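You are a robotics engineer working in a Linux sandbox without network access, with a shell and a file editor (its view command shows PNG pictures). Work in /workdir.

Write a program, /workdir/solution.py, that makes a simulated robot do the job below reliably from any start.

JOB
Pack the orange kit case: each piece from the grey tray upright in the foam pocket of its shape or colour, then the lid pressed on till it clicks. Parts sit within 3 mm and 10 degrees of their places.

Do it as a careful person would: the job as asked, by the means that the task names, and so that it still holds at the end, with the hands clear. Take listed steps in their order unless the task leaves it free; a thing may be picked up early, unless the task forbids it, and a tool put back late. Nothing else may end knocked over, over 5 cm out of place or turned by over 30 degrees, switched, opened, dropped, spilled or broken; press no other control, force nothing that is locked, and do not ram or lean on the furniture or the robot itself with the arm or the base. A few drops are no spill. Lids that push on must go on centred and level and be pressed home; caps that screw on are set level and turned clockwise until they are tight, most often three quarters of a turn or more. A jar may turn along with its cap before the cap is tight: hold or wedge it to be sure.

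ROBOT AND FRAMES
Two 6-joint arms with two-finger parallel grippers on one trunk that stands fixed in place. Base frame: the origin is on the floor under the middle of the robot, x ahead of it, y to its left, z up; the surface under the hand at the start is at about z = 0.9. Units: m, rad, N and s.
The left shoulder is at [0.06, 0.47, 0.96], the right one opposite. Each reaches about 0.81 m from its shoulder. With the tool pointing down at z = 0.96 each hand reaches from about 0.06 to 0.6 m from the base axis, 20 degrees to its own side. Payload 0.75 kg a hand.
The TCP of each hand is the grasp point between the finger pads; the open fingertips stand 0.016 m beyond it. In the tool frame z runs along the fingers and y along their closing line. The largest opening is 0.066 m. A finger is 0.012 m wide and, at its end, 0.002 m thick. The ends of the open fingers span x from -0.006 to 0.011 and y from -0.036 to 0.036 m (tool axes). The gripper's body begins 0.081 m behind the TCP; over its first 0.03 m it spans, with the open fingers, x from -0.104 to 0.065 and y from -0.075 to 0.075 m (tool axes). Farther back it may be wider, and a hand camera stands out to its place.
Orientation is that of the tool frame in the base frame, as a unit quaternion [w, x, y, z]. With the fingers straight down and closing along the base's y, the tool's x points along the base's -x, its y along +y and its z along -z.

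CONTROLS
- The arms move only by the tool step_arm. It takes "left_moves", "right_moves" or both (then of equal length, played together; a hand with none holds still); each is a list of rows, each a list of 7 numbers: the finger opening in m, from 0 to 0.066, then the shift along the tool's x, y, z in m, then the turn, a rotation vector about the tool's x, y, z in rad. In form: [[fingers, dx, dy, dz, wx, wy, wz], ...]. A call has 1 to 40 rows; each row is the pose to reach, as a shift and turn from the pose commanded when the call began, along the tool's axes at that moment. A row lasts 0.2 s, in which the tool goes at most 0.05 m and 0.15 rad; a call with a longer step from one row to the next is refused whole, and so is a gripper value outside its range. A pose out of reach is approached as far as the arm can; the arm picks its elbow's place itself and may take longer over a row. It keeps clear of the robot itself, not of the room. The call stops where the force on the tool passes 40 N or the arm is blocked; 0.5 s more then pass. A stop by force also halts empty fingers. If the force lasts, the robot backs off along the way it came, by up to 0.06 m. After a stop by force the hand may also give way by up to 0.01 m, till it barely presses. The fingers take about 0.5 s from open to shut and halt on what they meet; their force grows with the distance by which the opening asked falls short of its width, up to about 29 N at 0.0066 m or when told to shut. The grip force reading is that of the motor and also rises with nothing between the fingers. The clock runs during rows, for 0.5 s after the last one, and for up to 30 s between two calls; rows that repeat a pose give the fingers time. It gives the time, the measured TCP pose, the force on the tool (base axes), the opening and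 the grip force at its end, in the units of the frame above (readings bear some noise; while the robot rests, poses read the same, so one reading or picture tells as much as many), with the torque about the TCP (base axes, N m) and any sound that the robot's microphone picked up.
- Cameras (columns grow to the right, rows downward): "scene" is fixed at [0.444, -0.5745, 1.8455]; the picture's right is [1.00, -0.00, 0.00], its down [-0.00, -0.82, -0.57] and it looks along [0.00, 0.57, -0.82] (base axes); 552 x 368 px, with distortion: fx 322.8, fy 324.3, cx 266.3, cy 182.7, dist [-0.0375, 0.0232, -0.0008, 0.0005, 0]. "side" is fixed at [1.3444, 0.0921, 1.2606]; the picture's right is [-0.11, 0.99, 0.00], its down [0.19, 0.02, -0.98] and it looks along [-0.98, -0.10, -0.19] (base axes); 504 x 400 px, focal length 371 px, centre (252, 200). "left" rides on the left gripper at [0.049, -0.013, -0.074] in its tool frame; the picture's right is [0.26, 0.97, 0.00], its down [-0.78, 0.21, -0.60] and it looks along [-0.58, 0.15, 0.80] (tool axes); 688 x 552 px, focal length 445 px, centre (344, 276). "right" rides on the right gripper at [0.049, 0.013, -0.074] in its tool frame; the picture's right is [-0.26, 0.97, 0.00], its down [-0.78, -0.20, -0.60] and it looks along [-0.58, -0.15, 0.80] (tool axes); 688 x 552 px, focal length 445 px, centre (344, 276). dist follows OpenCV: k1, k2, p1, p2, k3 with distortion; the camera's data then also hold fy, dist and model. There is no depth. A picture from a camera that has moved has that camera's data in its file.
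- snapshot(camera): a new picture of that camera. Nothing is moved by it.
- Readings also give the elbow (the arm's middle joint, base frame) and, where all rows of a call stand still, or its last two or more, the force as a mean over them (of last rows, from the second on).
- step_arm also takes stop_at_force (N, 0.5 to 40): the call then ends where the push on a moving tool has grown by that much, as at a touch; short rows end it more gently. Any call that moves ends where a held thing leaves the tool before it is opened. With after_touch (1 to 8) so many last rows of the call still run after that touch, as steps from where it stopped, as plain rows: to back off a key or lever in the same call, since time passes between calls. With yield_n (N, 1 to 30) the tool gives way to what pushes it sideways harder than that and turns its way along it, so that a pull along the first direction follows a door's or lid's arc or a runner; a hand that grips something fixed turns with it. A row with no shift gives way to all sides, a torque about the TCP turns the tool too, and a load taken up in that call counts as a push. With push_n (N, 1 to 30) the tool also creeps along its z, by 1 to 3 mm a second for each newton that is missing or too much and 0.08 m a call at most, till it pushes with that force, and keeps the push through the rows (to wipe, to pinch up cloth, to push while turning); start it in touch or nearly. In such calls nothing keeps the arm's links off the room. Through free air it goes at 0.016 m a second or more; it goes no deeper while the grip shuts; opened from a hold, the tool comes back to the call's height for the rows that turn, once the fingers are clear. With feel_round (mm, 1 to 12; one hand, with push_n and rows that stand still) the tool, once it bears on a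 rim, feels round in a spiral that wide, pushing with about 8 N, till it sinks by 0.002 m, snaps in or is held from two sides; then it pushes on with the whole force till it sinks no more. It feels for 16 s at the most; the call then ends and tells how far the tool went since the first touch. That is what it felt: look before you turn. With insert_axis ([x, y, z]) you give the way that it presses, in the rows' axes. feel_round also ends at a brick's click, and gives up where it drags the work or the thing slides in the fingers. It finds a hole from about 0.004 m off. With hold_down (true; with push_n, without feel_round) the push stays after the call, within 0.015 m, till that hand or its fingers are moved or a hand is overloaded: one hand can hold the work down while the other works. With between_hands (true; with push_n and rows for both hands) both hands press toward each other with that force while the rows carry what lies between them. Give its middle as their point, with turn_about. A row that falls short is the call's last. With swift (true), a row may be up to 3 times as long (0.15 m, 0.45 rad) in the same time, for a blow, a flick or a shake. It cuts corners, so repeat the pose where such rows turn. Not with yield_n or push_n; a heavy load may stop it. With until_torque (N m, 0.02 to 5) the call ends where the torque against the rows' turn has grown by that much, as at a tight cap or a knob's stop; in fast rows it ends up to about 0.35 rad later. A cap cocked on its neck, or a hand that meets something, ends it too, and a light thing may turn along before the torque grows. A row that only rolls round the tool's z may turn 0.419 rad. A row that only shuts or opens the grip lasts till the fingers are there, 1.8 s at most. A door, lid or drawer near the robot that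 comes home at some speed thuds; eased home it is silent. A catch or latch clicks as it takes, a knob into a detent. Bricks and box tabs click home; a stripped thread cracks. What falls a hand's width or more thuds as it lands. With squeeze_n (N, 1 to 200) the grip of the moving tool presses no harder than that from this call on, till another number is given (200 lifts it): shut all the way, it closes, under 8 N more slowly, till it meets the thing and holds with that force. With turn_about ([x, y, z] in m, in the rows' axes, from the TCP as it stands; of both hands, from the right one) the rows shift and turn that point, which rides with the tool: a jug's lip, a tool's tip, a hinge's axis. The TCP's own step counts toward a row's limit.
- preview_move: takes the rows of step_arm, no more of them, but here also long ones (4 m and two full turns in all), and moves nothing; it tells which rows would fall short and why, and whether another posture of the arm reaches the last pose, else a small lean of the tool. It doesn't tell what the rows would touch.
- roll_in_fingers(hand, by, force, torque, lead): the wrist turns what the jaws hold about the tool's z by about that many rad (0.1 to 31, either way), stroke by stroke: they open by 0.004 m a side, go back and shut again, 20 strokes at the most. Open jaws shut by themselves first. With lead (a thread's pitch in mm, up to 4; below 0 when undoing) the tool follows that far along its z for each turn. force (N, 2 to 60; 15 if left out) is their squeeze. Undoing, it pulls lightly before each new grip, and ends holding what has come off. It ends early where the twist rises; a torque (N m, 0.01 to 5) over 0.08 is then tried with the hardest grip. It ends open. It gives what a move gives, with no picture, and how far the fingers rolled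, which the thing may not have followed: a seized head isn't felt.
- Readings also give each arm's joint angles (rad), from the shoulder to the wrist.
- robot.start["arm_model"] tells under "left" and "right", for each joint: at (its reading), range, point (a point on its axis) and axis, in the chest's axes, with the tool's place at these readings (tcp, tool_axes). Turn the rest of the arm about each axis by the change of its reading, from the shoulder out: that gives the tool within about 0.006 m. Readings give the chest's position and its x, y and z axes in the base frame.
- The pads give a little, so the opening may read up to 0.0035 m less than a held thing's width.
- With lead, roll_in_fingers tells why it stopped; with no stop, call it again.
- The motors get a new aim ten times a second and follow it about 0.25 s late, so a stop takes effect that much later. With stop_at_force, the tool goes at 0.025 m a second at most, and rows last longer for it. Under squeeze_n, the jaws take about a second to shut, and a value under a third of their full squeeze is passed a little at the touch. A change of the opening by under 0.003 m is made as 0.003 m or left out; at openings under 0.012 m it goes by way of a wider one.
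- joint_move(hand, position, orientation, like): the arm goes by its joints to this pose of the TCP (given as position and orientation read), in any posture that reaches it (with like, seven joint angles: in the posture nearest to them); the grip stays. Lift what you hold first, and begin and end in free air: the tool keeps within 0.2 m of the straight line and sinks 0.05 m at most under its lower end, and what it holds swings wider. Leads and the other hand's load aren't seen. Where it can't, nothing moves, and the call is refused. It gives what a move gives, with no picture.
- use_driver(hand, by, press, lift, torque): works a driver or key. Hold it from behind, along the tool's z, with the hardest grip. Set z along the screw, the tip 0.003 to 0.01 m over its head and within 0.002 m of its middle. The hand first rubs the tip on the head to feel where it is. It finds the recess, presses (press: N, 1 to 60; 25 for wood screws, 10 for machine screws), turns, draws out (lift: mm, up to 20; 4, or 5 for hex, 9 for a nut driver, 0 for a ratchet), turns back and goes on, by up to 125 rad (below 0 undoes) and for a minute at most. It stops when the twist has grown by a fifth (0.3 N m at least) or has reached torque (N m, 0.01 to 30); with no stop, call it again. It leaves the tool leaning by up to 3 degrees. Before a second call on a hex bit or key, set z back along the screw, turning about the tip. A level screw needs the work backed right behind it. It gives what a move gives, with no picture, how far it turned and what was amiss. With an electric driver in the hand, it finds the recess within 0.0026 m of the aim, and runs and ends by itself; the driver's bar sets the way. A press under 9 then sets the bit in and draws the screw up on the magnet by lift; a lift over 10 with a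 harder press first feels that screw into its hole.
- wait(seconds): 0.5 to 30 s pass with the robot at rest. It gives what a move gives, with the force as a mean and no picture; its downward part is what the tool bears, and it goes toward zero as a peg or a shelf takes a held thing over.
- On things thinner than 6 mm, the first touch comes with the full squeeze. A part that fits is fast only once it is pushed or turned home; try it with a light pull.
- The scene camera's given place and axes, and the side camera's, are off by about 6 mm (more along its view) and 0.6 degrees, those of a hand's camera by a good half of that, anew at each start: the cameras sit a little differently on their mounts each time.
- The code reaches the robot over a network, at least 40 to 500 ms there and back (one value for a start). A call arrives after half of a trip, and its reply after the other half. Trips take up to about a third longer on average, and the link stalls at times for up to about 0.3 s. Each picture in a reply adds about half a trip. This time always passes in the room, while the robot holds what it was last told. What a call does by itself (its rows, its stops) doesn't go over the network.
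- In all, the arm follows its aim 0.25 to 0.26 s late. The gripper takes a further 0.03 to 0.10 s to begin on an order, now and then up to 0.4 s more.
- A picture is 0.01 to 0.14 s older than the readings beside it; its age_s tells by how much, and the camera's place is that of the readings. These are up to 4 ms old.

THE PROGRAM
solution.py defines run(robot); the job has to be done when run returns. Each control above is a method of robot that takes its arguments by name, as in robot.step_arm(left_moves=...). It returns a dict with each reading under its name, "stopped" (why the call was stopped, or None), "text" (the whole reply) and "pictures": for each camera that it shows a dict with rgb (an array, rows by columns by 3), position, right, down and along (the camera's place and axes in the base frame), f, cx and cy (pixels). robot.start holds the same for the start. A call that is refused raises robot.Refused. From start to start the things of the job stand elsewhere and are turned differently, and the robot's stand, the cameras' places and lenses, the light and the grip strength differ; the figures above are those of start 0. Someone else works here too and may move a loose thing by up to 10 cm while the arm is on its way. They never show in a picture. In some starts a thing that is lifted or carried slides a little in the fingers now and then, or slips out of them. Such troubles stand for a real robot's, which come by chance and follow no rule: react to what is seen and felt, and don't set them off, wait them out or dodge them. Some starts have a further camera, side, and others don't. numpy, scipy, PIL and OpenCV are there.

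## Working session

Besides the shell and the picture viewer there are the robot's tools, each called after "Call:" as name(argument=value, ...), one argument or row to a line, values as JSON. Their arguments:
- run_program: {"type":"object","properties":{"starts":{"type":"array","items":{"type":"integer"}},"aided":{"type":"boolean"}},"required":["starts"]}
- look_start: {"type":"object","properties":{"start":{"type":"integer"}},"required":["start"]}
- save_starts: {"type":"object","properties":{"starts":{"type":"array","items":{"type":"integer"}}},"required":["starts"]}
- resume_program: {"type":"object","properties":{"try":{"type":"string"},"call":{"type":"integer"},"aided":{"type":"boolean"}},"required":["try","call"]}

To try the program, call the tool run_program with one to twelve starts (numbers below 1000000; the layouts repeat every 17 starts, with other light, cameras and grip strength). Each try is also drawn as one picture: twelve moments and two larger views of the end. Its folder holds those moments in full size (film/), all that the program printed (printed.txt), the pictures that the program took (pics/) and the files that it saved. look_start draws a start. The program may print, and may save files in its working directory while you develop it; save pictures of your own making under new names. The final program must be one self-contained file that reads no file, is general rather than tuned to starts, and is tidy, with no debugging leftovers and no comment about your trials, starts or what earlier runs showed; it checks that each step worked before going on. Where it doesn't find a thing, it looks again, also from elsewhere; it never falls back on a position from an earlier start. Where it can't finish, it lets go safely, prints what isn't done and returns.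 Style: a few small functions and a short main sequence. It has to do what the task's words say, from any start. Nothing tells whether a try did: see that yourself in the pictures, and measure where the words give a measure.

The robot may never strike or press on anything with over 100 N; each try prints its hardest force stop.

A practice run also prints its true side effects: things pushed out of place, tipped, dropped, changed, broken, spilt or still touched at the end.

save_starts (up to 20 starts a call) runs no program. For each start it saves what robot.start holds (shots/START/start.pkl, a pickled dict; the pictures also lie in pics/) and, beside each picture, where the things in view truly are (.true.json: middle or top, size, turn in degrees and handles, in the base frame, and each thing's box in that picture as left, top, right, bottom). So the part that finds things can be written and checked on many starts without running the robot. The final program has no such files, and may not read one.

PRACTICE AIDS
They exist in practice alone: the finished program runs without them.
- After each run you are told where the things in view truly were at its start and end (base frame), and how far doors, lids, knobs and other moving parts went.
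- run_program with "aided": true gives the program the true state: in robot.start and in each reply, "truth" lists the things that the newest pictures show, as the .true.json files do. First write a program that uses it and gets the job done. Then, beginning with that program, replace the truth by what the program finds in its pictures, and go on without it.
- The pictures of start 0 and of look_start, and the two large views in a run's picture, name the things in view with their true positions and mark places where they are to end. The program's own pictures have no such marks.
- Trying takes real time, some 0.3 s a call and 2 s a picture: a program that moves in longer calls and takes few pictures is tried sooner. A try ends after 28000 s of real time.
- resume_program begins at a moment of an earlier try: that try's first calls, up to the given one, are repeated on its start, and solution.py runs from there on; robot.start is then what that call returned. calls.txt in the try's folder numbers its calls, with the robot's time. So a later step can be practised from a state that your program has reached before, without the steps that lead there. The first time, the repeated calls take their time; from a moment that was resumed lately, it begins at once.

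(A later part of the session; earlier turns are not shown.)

View /workdir/v/scene0.png

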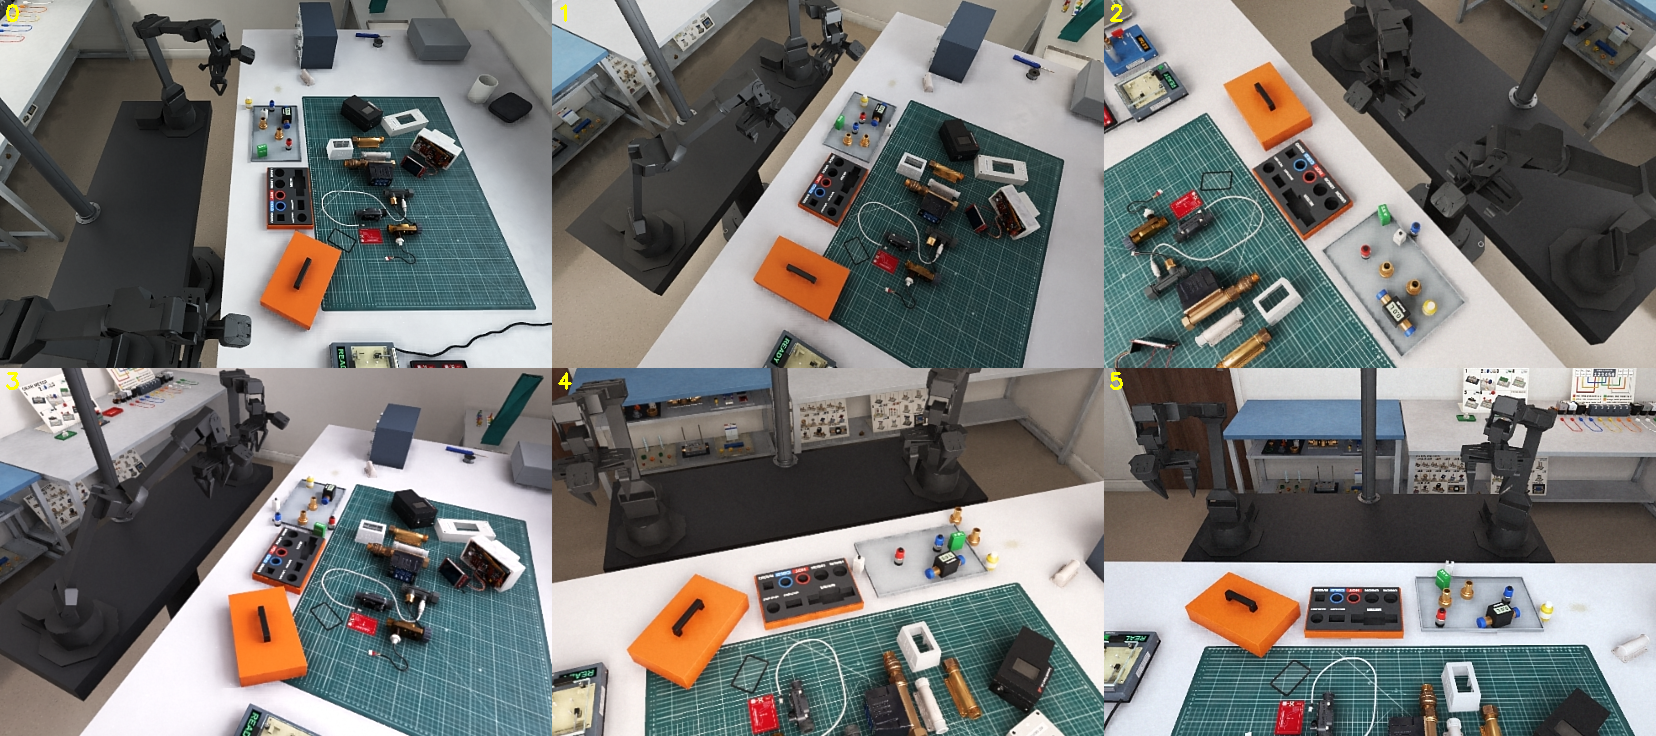

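View /workdir/v/left0.png

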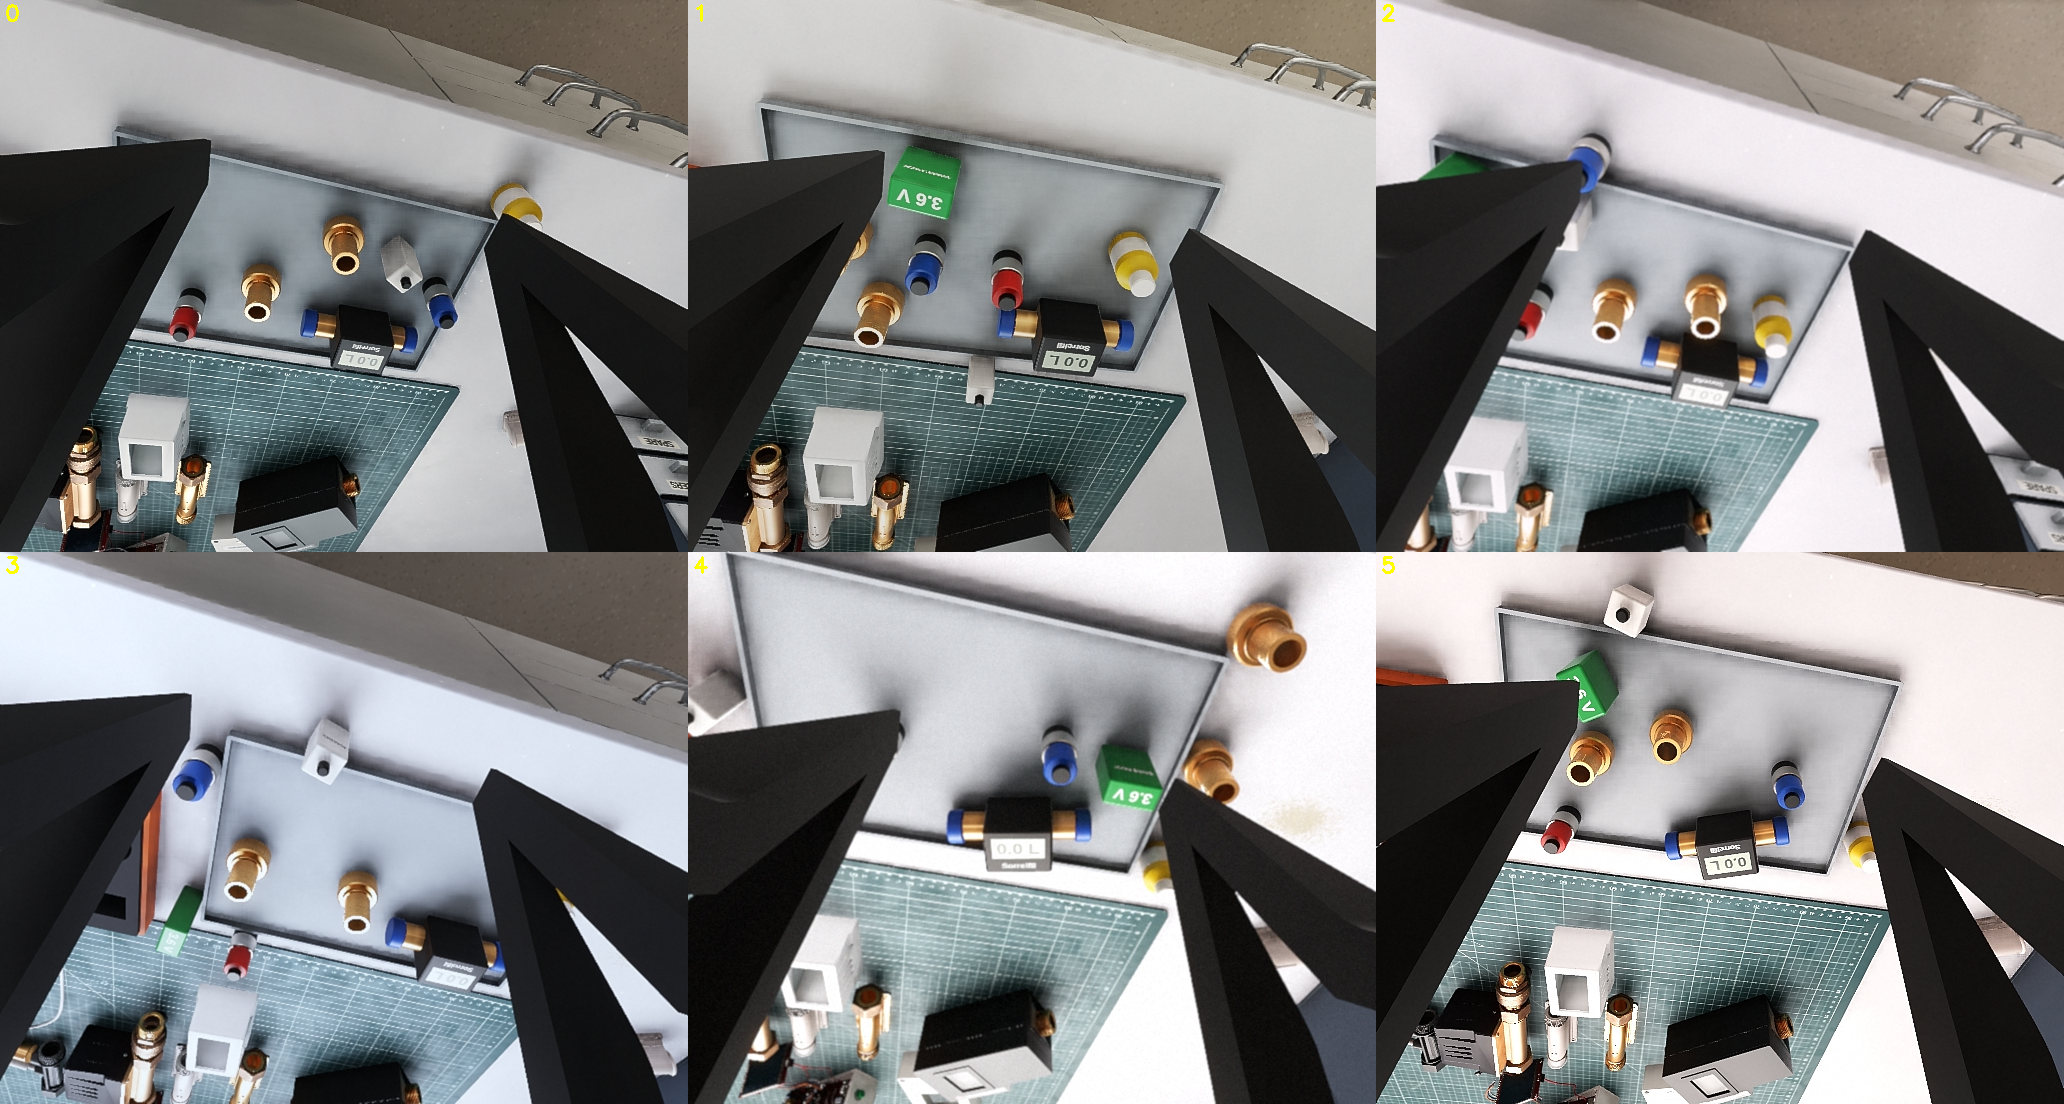

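View /workdir/v/left1.png

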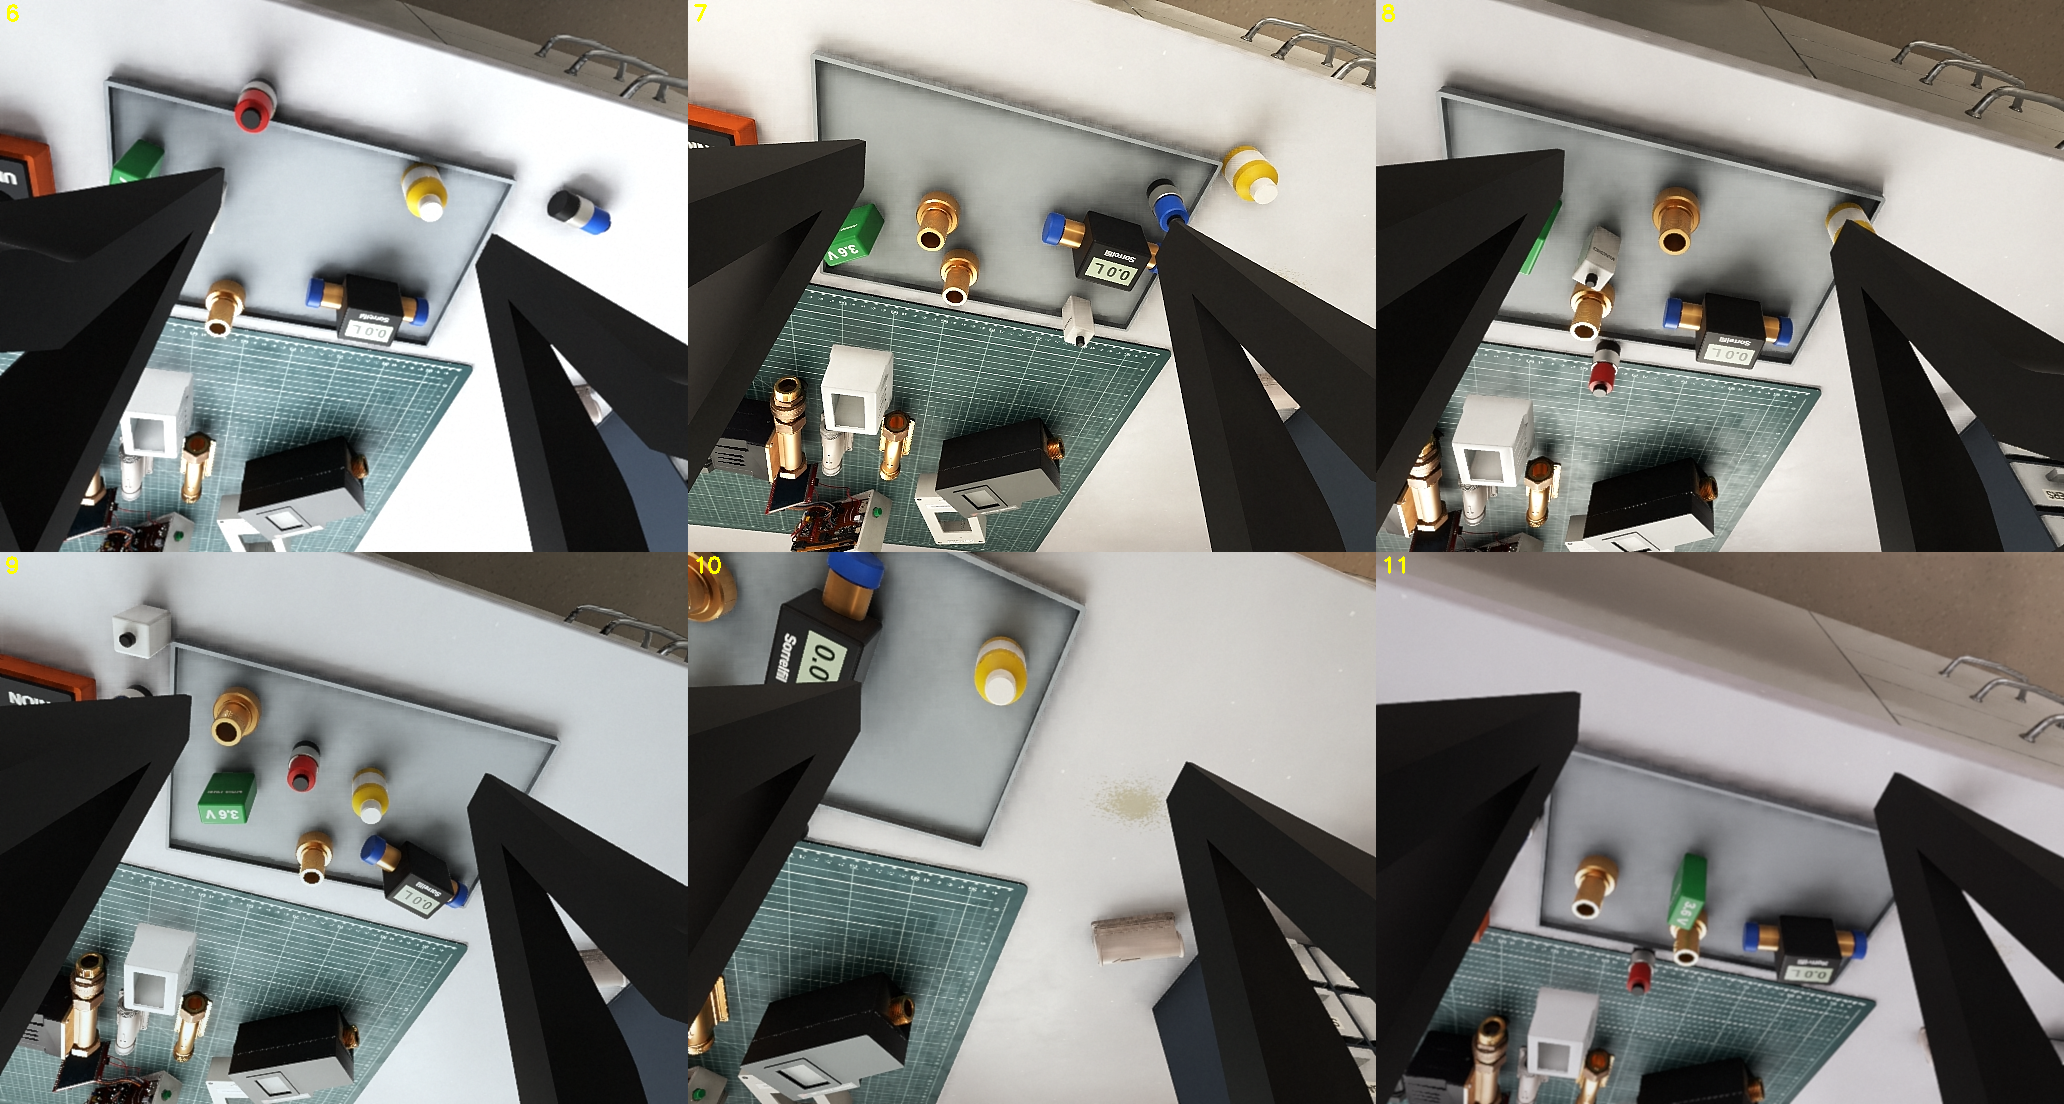

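View /workdir/v/scene1.png

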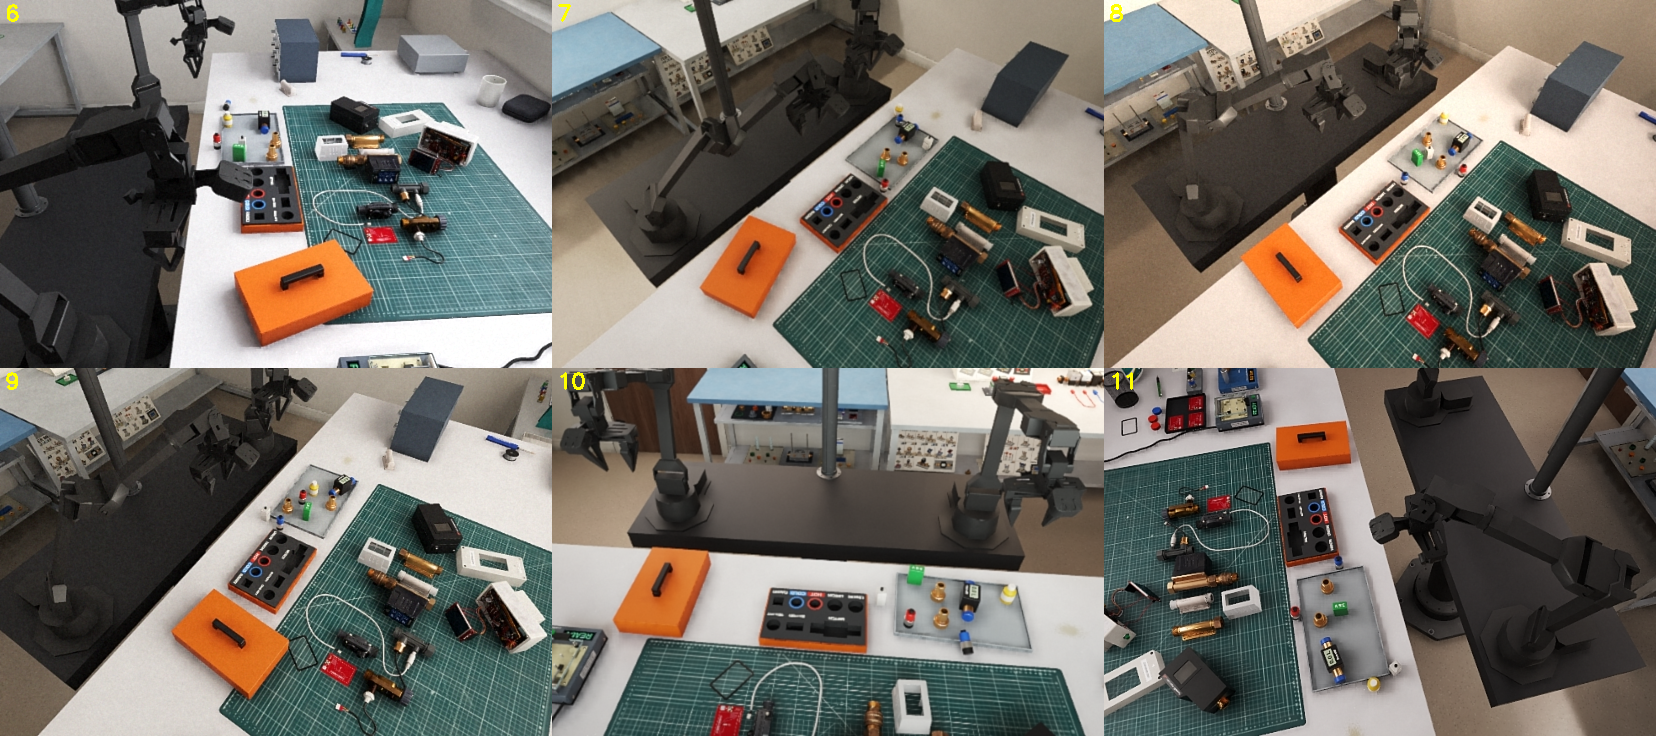

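Call:
look_start(
  start=14,
)

```text
time_s: 0.0
left_position: [0.2814, 0.2161, 1.1185]
left_orientation: [-0.006, 0.002, 1.0, 0.008]
left_ft_force: [0.5, -0.3, -0.1]
left_torque: [0.0, -0.01, 0.01]
left_gripper_width: 0.0659
left_grip_force: 0.1
left_joint angles: [0.855, -0.045, 0.0, 1.429, 0.0, 1.778, 0.85]
left_elbow: [0.0901, 0.4351, 1.2622]
right_position: [0.2795, -0.0703, 1.1164]
right_orientation: [-0.006, -0.004, 1.0, -0.009]
right_ft_force: [0.1, 0.7, -1.0]
right_torque: [-0.01, 0.01, 0.02]
right_gripper_width: 0.0659
right_grip_force: 0.1
right_joint angles: [1.068, 0.44, 0.0, 0.756, 0.003, 1.969, 1.059]
right_elbow: [0.1468, -0.3109, 1.2059]
chest position: [0.0, 0.0, 0.9601]
chest axes: [[1.0, -0.0002, 0.0], [0.0002, 1.0, 0.0], [0.0, 0.0, 1.0]]
pictures: runs/002_start14/pics/000_scene.png, runs/002_start14/pics/000_right.png, runs/002_start14/pics/000_left.png, runs/002_start14/pics/000_side.png
```

```bash
cd /workdir; python3 -c "
import cv2,numpy as np
a=cv2.imread('runs/002_start14/pics/000_scene.png'); b=cv2.imread('runs/002_start14/pics/000_right.png')
a=cv2.resize(a,None,fx=1.5,fy=1.5,interpolation=cv2.INTER_CUBIC)
cv2.imwrite('v/a.png',np.hstack([a,b]))
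"; ls runs/002_start14 runs/002_start14/pics
```

```text
runs/002_start14:
pics

runs/002_start14/pics:
000_left.json
000_left.png
000_right.json
000_right.png
000_scene.json
000_scene.png
000_side.json
000_side.png
```

View /workdir/v/a.png

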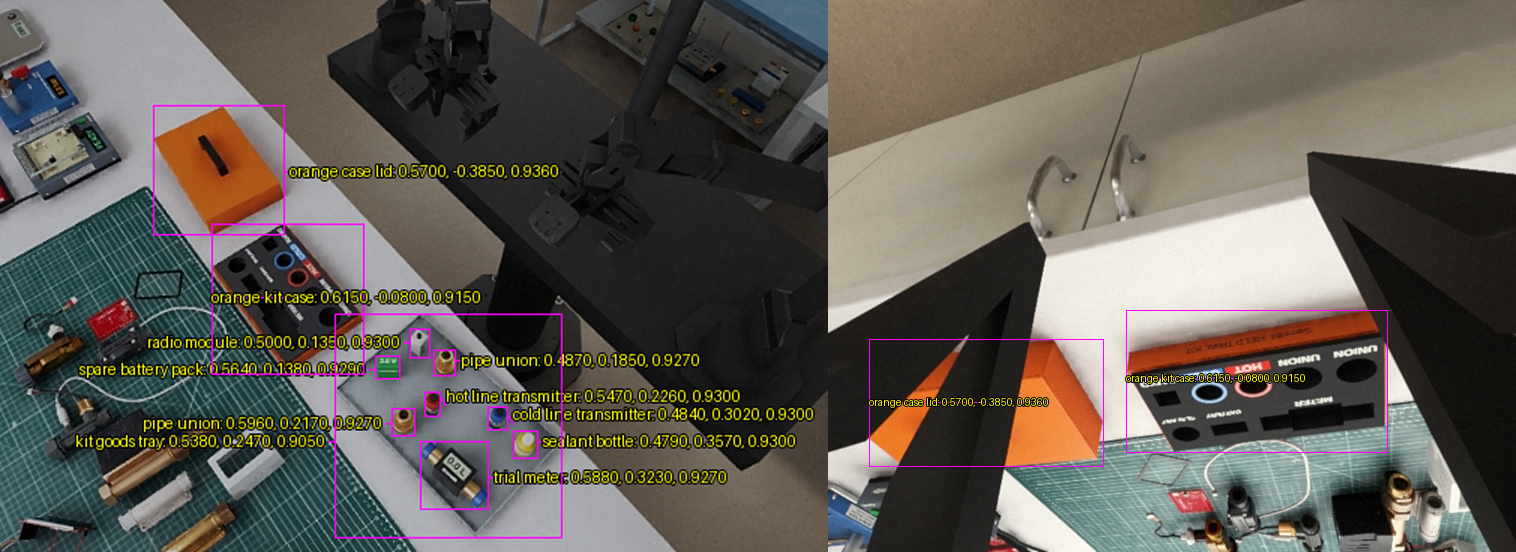

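```bash
cd /workdir; cat > solution.py <<'EOF'
import numpy as np, time, os, sys, pickle
from scipy.spatial.transform import Rotation as Rot
def quat(R):
    q=Rot.from_matrix(R).as_quat(); return [float(q[3]),float(q[0]),float(q[1]),float(q[2])]
def tool(yaw,tilt,roll=0):
    return Rot.from_euler('z',yaw,degrees=True).as_matrix()@Rot.from_euler('y',-tilt,degrees=True).as_matrix()@np.diag([-1.,1,-1])@Rot.from_euler('z',roll,degrees=True).as_matrix()
def run(robot):
    print(os.getcwd(), os.listdir('.'), sys.version, os.cpu_count(), os.path.exists('/workdir/shots'))
    print([a for a in dir(robot) if not a.startswith('_')])
    log=[]
    def jm(h,p,R):
        try:
            r=robot.joint_move(hand=h,position=list(p),orientation=quat(R))
            print('JM',h,p,quat(R),r['text'],list(r['pictures']))
        except robot.Refused as e: print('REF',e)
    def snap(c):
        r=robot.snapshot(camera=c); log.append(r); return r
    r=robot.step_arm(left_moves=[[0.066,0,0,0.01,0,0,0]])
    print(r['text'],list(r.keys()),list(r['pictures']))
    r=robot.preview_move(left_moves=[[0.066,-0.2,0,0.1,0,0,0],[0.066,-0.5,0,0.1,0,0,0]])
    print(r)
    jm('left',[0.45,0.33,1.06],tool(-20,0)); r=snap('left'); print(r['text'],r.keys())
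    jm('left',[0.45,0.33,1.06],tool(-20,-15)); snap('left')
    jm('left',[0.45,0.25,1.01],tool(-20,0)); snap('left')
    jm('left',[0.44,0.40,1.0],tool(-10,10)); snap('left')
    jm('left',[0.42,0.1,1.06],tool(-45,0)); snap('left')
    jm('left',[0.44,0.08,1.0],tool(-45,10)); snap('left'); snap('side')
    jm('left',[0.48,0.04,0.99],tool(-45,30)); snap('left'); snap('side')
    jm('left',[0.48,0.04,1.05],tool(-45,30,170)); snap('left'); snap('side')
    jm('left',[0.40,0.12,1.1],tool(0,0)); 
    jm('right',[0.42,-0.12,1.15],tool(90,45)); snap('right'); snap('side')
    jm('left',[0.40,0.12,1.1],tool(-90,0)); snap('right'); snap('side')
    pickle.dump(log,open('log.pkl','wb'))
EOF
```

```text
(no output)
```

Call:
run_program(
  starts=[0],
  aided=true,
)

```text
start 0: the program ran to its end; ended at 22 s after 28 calls; force stops 0; side effects: none; picture: runs/003_start0/film.png
truly, at the start (base frame, m): trial meter middle [0.52, 0.402, 0.927], turned -90.0 degrees; spare battery pack middle [0.423, 0.212, 0.929], turned 16.0 degrees; sealant bottle middle [0.364, 0.484, 0.926], turned 164.0 degrees; pipe union middle [0.488, 0.303, 0.927], turned 18.0 degrees; pipe union middle [0.425, 0.36, 0.927], turned 96.0 degrees; hot line transmitter middle [0.523, 0.246, 0.93], turned 139.0 degrees; cold line transmitter middle [0.461, 0.458, 0.93], turned 98.0 degrees; radio module middle [0.43, 0.41, 0.93], turned 149.0 degrees; orange case lid middle [0.541, -0.264, 0.938], turned 63.0 degrees; kit goods tray middle [0.475, 0.332, 0.905], turned -90.0 degrees; flash button middle [0.627, -0.543, 0.943], slid to -0.0 (shut 0.0, open 0.002); orange kit case middle [0.515, 0.02, 0.915], turned -90.0 degrees; programmer lid middle [0.7, -0.5, 0.959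], turned to -0.0 degrees (shut 0.0, open 105.0)
truly, at the end (base frame, m): trial meter middle [0.52, 0.402, 0.927], turned -90.0 degrees; spare battery pack middle [0.423, 0.212, 0.929], turned 16.0 degrees; sealant bottle middle [0.364, 0.484, 0.926], turned 164.0 degrees; pipe union middle [0.488, 0.303, 0.927], turned 18.0 degrees; pipe union middle [0.425, 0.36, 0.927], turned 96.0 degrees; hot line transmitter middle [0.523, 0.246, 0.93], turned 139.0 degrees; cold line transmitter middle [0.461, 0.458, 0.93], turned 98.0 degrees; radio module middle [0.43, 0.41, 0.93], turned 149.0 degrees; orange case lid middle [0.541, -0.264, 0.938], turned 63.0 degrees; orange kit case middle [0.515, 0.02, 0.915], turned -90.0 degrees; kit goods tray middle [0.475, 0.332, 0.905], turned -90.0 degrees; display lens middle [0.678, -0.138, 0.904], turned 145.0 degrees; printed meter cover middle [0.715, 0.223, 0.928], turned 3.0 degrees; brass check valve middle [0.755, 0.15, 0.925], turned 92.0 degrees; white probe lead middle [0.744, -0.014, 0.905]; circuit board middle [0.771, -0.125, 0.906], turned 0.0 degrees
truly, parts that move: flash button slides from 0 (shut) to 2 (open) mm: -0 at the start, -0 to -0 on the way, -0 at the end; programmer lid turns from 0 (shut) to 105 (open) degrees: -0 at the start, -0 to -0 on the way, -0 at the end; brass union nut turns from 0 (shut) to 360 (open) degrees: 0 at the start, 0 to 0 on the way, 0 at the end

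chest axes: [[1.0, 0.0, 0.0], [0.0, 1.0, 0.0], [0.0, 0.0, 1.0]] []
JM left [0.4, 0.12, 1.1] [0.0, 0.0, 1.0, 0.0] time_s: 18.5
left_position: [0.402, 0.1197, 1.09]
left_orientation: [-0.007, 0.003, 1.0, 0.007]
left_ft_force: [-0.7, 0.8, -0.4]
left_torque: [-0.06, -0.02, -0.02]
left_gripper_width: 0.066
left_grip_force: 0.1
left_joint angles: [0.798, 0.586, 0.0, 0.599, 0.0, 1.976, 0.791]
left_elbow: [0.211, 0.316, 1.177]
right_position: [0.3001, -0.4701, 1.1559]
right_orientation: [-0.008, -0.001, 1.0, 0.001]
right_ft_force: [-0.2, -0.1, -0.1]
right_torque: [0.01, -0.04, -0.01]
right_gripper_width: 0.066
right_grip_force: 0.2
right_joint angles: [-0.002, -0.333, 0.0, 1.59, 0.002, 1.902, -0.003]
right_elbow: [0.018, -0.47, 1.2629]
chest position: [-0.0002, -0.0, 0.96]
chest axes: [[1.0, 0.0, 0.0], [0.0, 1.0, 0.0], [0.0, 0.0, 1.0]] []
JM right [0.42, -0.12, 1.15] [0.27059805007309856, -0.6532814824381882, 0.6532814824381884, 0.2705980500730985] time_s: 20.1
left_position: [0.4019, 0.1197, 1.09]
left_orientation: [-0.007, 0.003, 1.0, 0.007]
left_ft_force: [-0.2, 1.2, -0.3]
left_torque: [0.0, -0.01, 0.0]
left_gripper_width: 0.066
left_grip_force: 0.1
left_joint angles: [0.798, 0.586, 0.0, 0.599, 0.0, 1.976, 0.791]
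left_elbow: [0.211, 0.316, 1.177]
right_position: [0.4192, -0.1217, 1.1383]
right_orientation: [0.255, -0.652, 0.66, 0.271]
right_ft_force: [-3.6, -1.9, -2.0]
right_torque: [-0.04, 0.02, -0.02]
right_gripper_width: 0.066
right_grip_force: 0.2
right_joint angles: [0.525, 0.215, 0.0, 1.213, 0.668, 1.344, -1.063]
right_elbow: [0.1658, -0.4091, 1.24]
chest position: [-0.0002, -0.0, 0.96]
chest axes: [[1.0, 0.0001, 0.0], [-0.0001, 1.0, 0.0], [0.0, 0.0, 1.0]] []
JM left [0.4, 0.12, 1.1] [0.0, 0.7071067811865475, 0.7071067811865477, 0.0] time_s: 22.2
left_position: [0.402, 0.1196, 1.088]
left_orientation: [-0.014, 0.704, 0.71, 0.001]
left_ft_force: [0.6, 1.0, -1.0]
left_torque: [-0.02, 0.01, -0.01]
left_gripper_width: 0.066
left_grip_force: 0.1
left_joint angles: [0.798, 0.592, 0.0, 0.599, 0.0, 1.981, -0.764]
left_elbow: [0.2108, 0.315, 1.1759]
right_position: [0.4195, -0.121, 1.1387]
right_orientation: [0.256, -0.653, 0.659, 0.272]
right_ft_force: [-2.2, -1.6, -0.1]
right_torque: [-0.03, -0.04, -0.01]
right_gripper_width: 0.066
right_grip_force: 0.1
right_joint angles: [0.525, 0.216, 0.0, 1.211, 0.674, 1.342, -1.066]
right_elbow: [0.1659, -0.4081, 1.24]
chest position: [-0.0002, -0.0, 0.96]
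chest axes: [[1.0, 0.0, 0.0], [0.0, 1.0, 0.0], [0.0, 0.0, 1.0]] []
```

```bash
cd /workdir/runs/003_start0; ls . pics film; cat calls.txt | cut -c1-150; head -c 4500 printed.txt
```

```text
.:
calls.txt
film
film.png
log.pkl
pics
printed.txt
solution.py

film:
00_0s.png
01_0s.png
02_5s.png
03_5s.png
04_5s.png
05_10s.png
06_10s.png
07_19s.png
08_19s.png
09_19s.png
10_22s.png
11_22s.png

pics:
000_left.json
000_left.png
000_right.json
000_right.png
000_scene.json
000_scene.png
000_side.json
000_side.png
004_left.json
004_left.png
006_left.json
006_left.png
009_left.json
009_left.png
011_left.json
011_left.png
013_left.json
013_left.png
016_left.json
016_left.png
017_side.json
017_side.png
019_left.json
019_left.png
020_side.json
020_side.png
022_left.json
022_left.png
023_side.json
023_side.png
027_right.json
027_right.png
028_side.json
028_side.png
030_right.json
030_right.png
031_side.json
031_side.png
1 1.3 s step_arm
2 1.3 s preview_move
3 2.6 s joint_move
4 2.6 s snapshot
5 3.8 s joint_move
6 3.9 s snapshot
7 5.2 s joint_move
8 5.2 s snapshot
9 6.6 s joint_move
10 6.6 s snapshot
11 8.8 s joint_move
12 8.9 s snapshot
13 10.2 s joint_move
14 10.3 s snapshot
15 10.4 s snapshot
16 11.7 s joint_move
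17 11.8 s snapshot
18 11.9 s snapshot
19 14.8 s joint_move
20 14.9 s snapshot
21 15.0 s snapshot
22 18.5 s joint_move
23 20.1 s joint_move
24 20.1 s snapshot
25 20.2 s snapshot
26 22.2 s joint_move
27 22.3 s snapshot
28 22.4 s snapshot
/workdir/runs/003_start0 ['.link', 'solution.py', 'printed.txt', 'pics'] 3.13.15 (main, Aug  5 2026, 12:25:43) [GCC 15.3.0] 2 True
['Refused', 'start']
time_s: 1.3
left_position: [0.2868, 0.3067, 1.1404]
left_orientation: [-0.009, -0.001, 1.0, 0.007]
left_ft_force: [2.1, -1.4, 1.4]
left_torque: [0.05, 0.04, 0.0]
left_gripper_width: 0.066
left_grip_force: 0.1
left_joint angles: [0.625, -0.218, 0.0, 1.539, -0.002, 1.843, 0.625]
left_elbow: [0.0549, 0.4739, 1.266]
right_position: [0.3001, -0.4701, 1.156]
right_orientation: [-0.009, -0.001, 1.0, 0.001]
right_ft_force: [0.3, 0.2, 0.1]
right_torque: [-0.03, 0.04, -0.03]
right_gripper_width: 0.066
right_grip_force: 0.0
right_joint angles: [-0.002, -0.333, 0.0, 1.59, 0.002, 1.902, -0.003]
right_elbow: [0.018, -0.47, 1.2629]
left joints allow a turn about the tool's z of: [3.665, -2.443]
chest position: [-0.0002, -0.0, 0.96]
chest axes: [[1.0, 0.0, 0.0], [0.0, 1.0, 0.0], [0.0, 0.0, 1.0]] ['stopped', 'text', 'time_s', 'left_position', 'left_orientation', 'left_ft_force', 'left_torque', 'left_gripper_width', 'left_grip_force', 'left_joint angles', 'left_elbow', 'right_position', 'right_orientation', 'right_ft_force', 'right_torque', 'right_gripper_width', 'right_grip_force', 'right_joint angles', 'right_elbow', "left joints allow a turn about the tool's z of", 'chest position', 'chest axes', 'truth', 'pictures'] []
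{'stopped': None, 'text': 'left hand would fall short: row 2 (row 2: the arm is stretched; short by 0.214 m and 0.0 rad; no clear posture reaches the last pose from here)', 'left hand would fall short': 'row 2 (row 2: the arm is stretched; short by 0.214 m and 0.0 rad; no clear posture reaches the last pose from here)', 'truth': [{'name': 'trial meter', 'centre': [0.52, 0.402, 0.927], 'size': [0.11, 0.04, 0.046], 'yaw': -90.0, 'tilt': 0, 'foot_top_z': [0.904, 0.95]}, {'name': 'spare battery pack', 'centre': [0.423, 0.212, 0.929], 'size': [0.036, 0.02, 0.05], 'yaw': 16.0, 'tilt': 0, 'foot_top_z': [0.904, 0.954]}, {'name': 'sealant bottle', 'centre': [0.364, 0.484, 0.926], 'size': [0.029, 0.029, 0.052], 'yaw': 164.0, 'tilt': 0, 'foot_top_z': [0.9, 0.952]}, {'name': 'pipe union', 'centre': [0.488, 0.303, 0.927], 'size': [0.034, 0.034, 0.046], 'yaw': 18.0, 'tilt': 0, 'foot_top_z': [0.904, 0.95]}, {'name': 'pipe union', 'centre': [0.425, 0.36, 0.927], 'size': [0.034, 0.034, 0.046], 'yaw': 96.0, 'tilt': 0, 'foot_top_z': [0.904, 0.95]}, {'name': 'hot line transmitter', 'centre': [0.523, 0.246, 0.93], 'size': [0.024, 0.024, 0.052], 'yaw': 139.0, 'tilt': 0, 'foot_top_z': [0.904, 0.956]}, {'name': 'cold line transmitter', 'centre': [0.461, 0.458, 0.93], 'size': [0.024, 0.024, 0.052], 'yaw': 98.0, 'tilt': 0, 'foot_top_z': [0.904, 0.956]}, {'name': 'radio module', 'centre': [0.43, 0.41, 0.93], 'size': [0.022, 0.022, 0.053], 'yaw': 149.0, 'tilt': 0, 'foot_top_z': [0.904, 0.957]}, {'name': 'orange case lid', 'centre': [0.541, -0.264, 0.938], 'size': [0.236, 0.15, 0.072], 'yaw': 63.0, 'tilt': 1, 'foot_top_z': [0.9, 0.976]}, {'name': 'kit goods tray', 'centre': [0.475, 0.332, 0.905], 'size': [0.3, 0.19, 0.011], 'yaw': -90.0, 'tilt': 0, 'foot_top_z': [0.9, 0.911]}, {'name': 'flash button',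 'centre': [0.627, -0.543, 0.943], 'handles': [[0.627, -0.543, 0.945]], 'moves': 'slides', 'axis': [0.0, 0.0, -1.0], 'now': -0.0, 'shut_open': [0.0, 0.002]}, {'name': 'orange kit case', 'centre': [0.515, 0.02, 0.915], 'size': [0.236, 0.15, 0.03], 'yaw': -90.0, 'tilt': 0, 'foot_top_z': [0.9, 0.93]}, {'name': 'programmer lid', 'centre': [0.7, -0.5, 0.959], 'handles': [[0.643, -0.5, 0.96]], 'moves': 'turns', 'axis': [0.0, 1.0, 0.0], 'pivot': [0.754, -0.5, 0.956], 'now': -0.0, 'shut_open': [0.0, 105.0]}], 'pictures': {}}
JM left [0.45, 0.33, 1.06] [0.0, 0.17364817766693033, 0.9848077530122081, 0.0] time_s: 2.6
left_position: [0.4465, 0.3309, 1.0524]
left_orientation: [-0.012, 0.171, 0.985, 0.003]
left_ft_force: [-2.6, 1.4, -1.0]
left_torque: [-0.02, 0.01, 0.01]
left_gripper_width: 0.066
left_grip_force: 0.1
left_joint angles: [0.346, 0.192, 0.0, 1.349, 0.0, 1.625, 0.002]
left_elbow: [0.1691, 0.431, 1.2429]
right_position: [0.3001, -0.4701, 1.156]
right_orientation: [-0.009, -0.001, 1.0, 0.001]
right_ft_force: [0.4, -0.9, -0.4]
right_torque: [0.01, 0.05, 0.01]
right_gripper_width: 0.066
right_grip_force: 0.2
right_joint angles: [-0.002, -0.333, 0.0, 1.59, 0.002, 1.902, -0.003]
right_elbow: [0.018, -0.47, 1.2629]
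chest position: [-0.0002, -0.0, 0.96]
chest axes: [[1.0, 0.0, 0.0], [0.0, 1.0, 0.0], [0.0, 0.
```

```bash
cd /workdir; cat > mont.py <<'EOF'
import sys,cv2,numpy as np
def mont(ims,out,cols=3,scale=1.0):
    ims=[cv2.imread(i) if isinstance(i,str) else i for i in ims]
    h=max(i.shape[0] for i in ims); w=max(i.shape[1] for i in ims)
    ims=[cv2.copyMakeBorder(i,0,h-i.shape[0],0,w-i.shape[1],cv2.BORDER_CONSTANT) for i in ims]
    while len(ims)%cols: ims.append(ims[0]*0)
    m=np.vstack([np.hstack(ims[k:k+cols]) for k in range(0,len(ims),cols)])
    if scale!=1: m=cv2.resize(m,None,fx=scale,fy=scale,interpolation=cv2.INTER_AREA if scale<1 else cv2.INTER_CUBIC)
    cv2.imwrite(out,m)
if __name__=='__main__':
    mont(sys.argv[4:],sys.argv[1],int(sys.argv[2]),float(sys.argv[3]))
EOF
P=runs/003_start0/pics; python3 mont.py v/a.png 3 1 $P/{004,009,011,016,019,022}_left.png;  python3 mont.py v/b.png 3 1 $P/{027,030}_right.png $P/{017,020,023,031}_side.png
```

```text
(no output)
```

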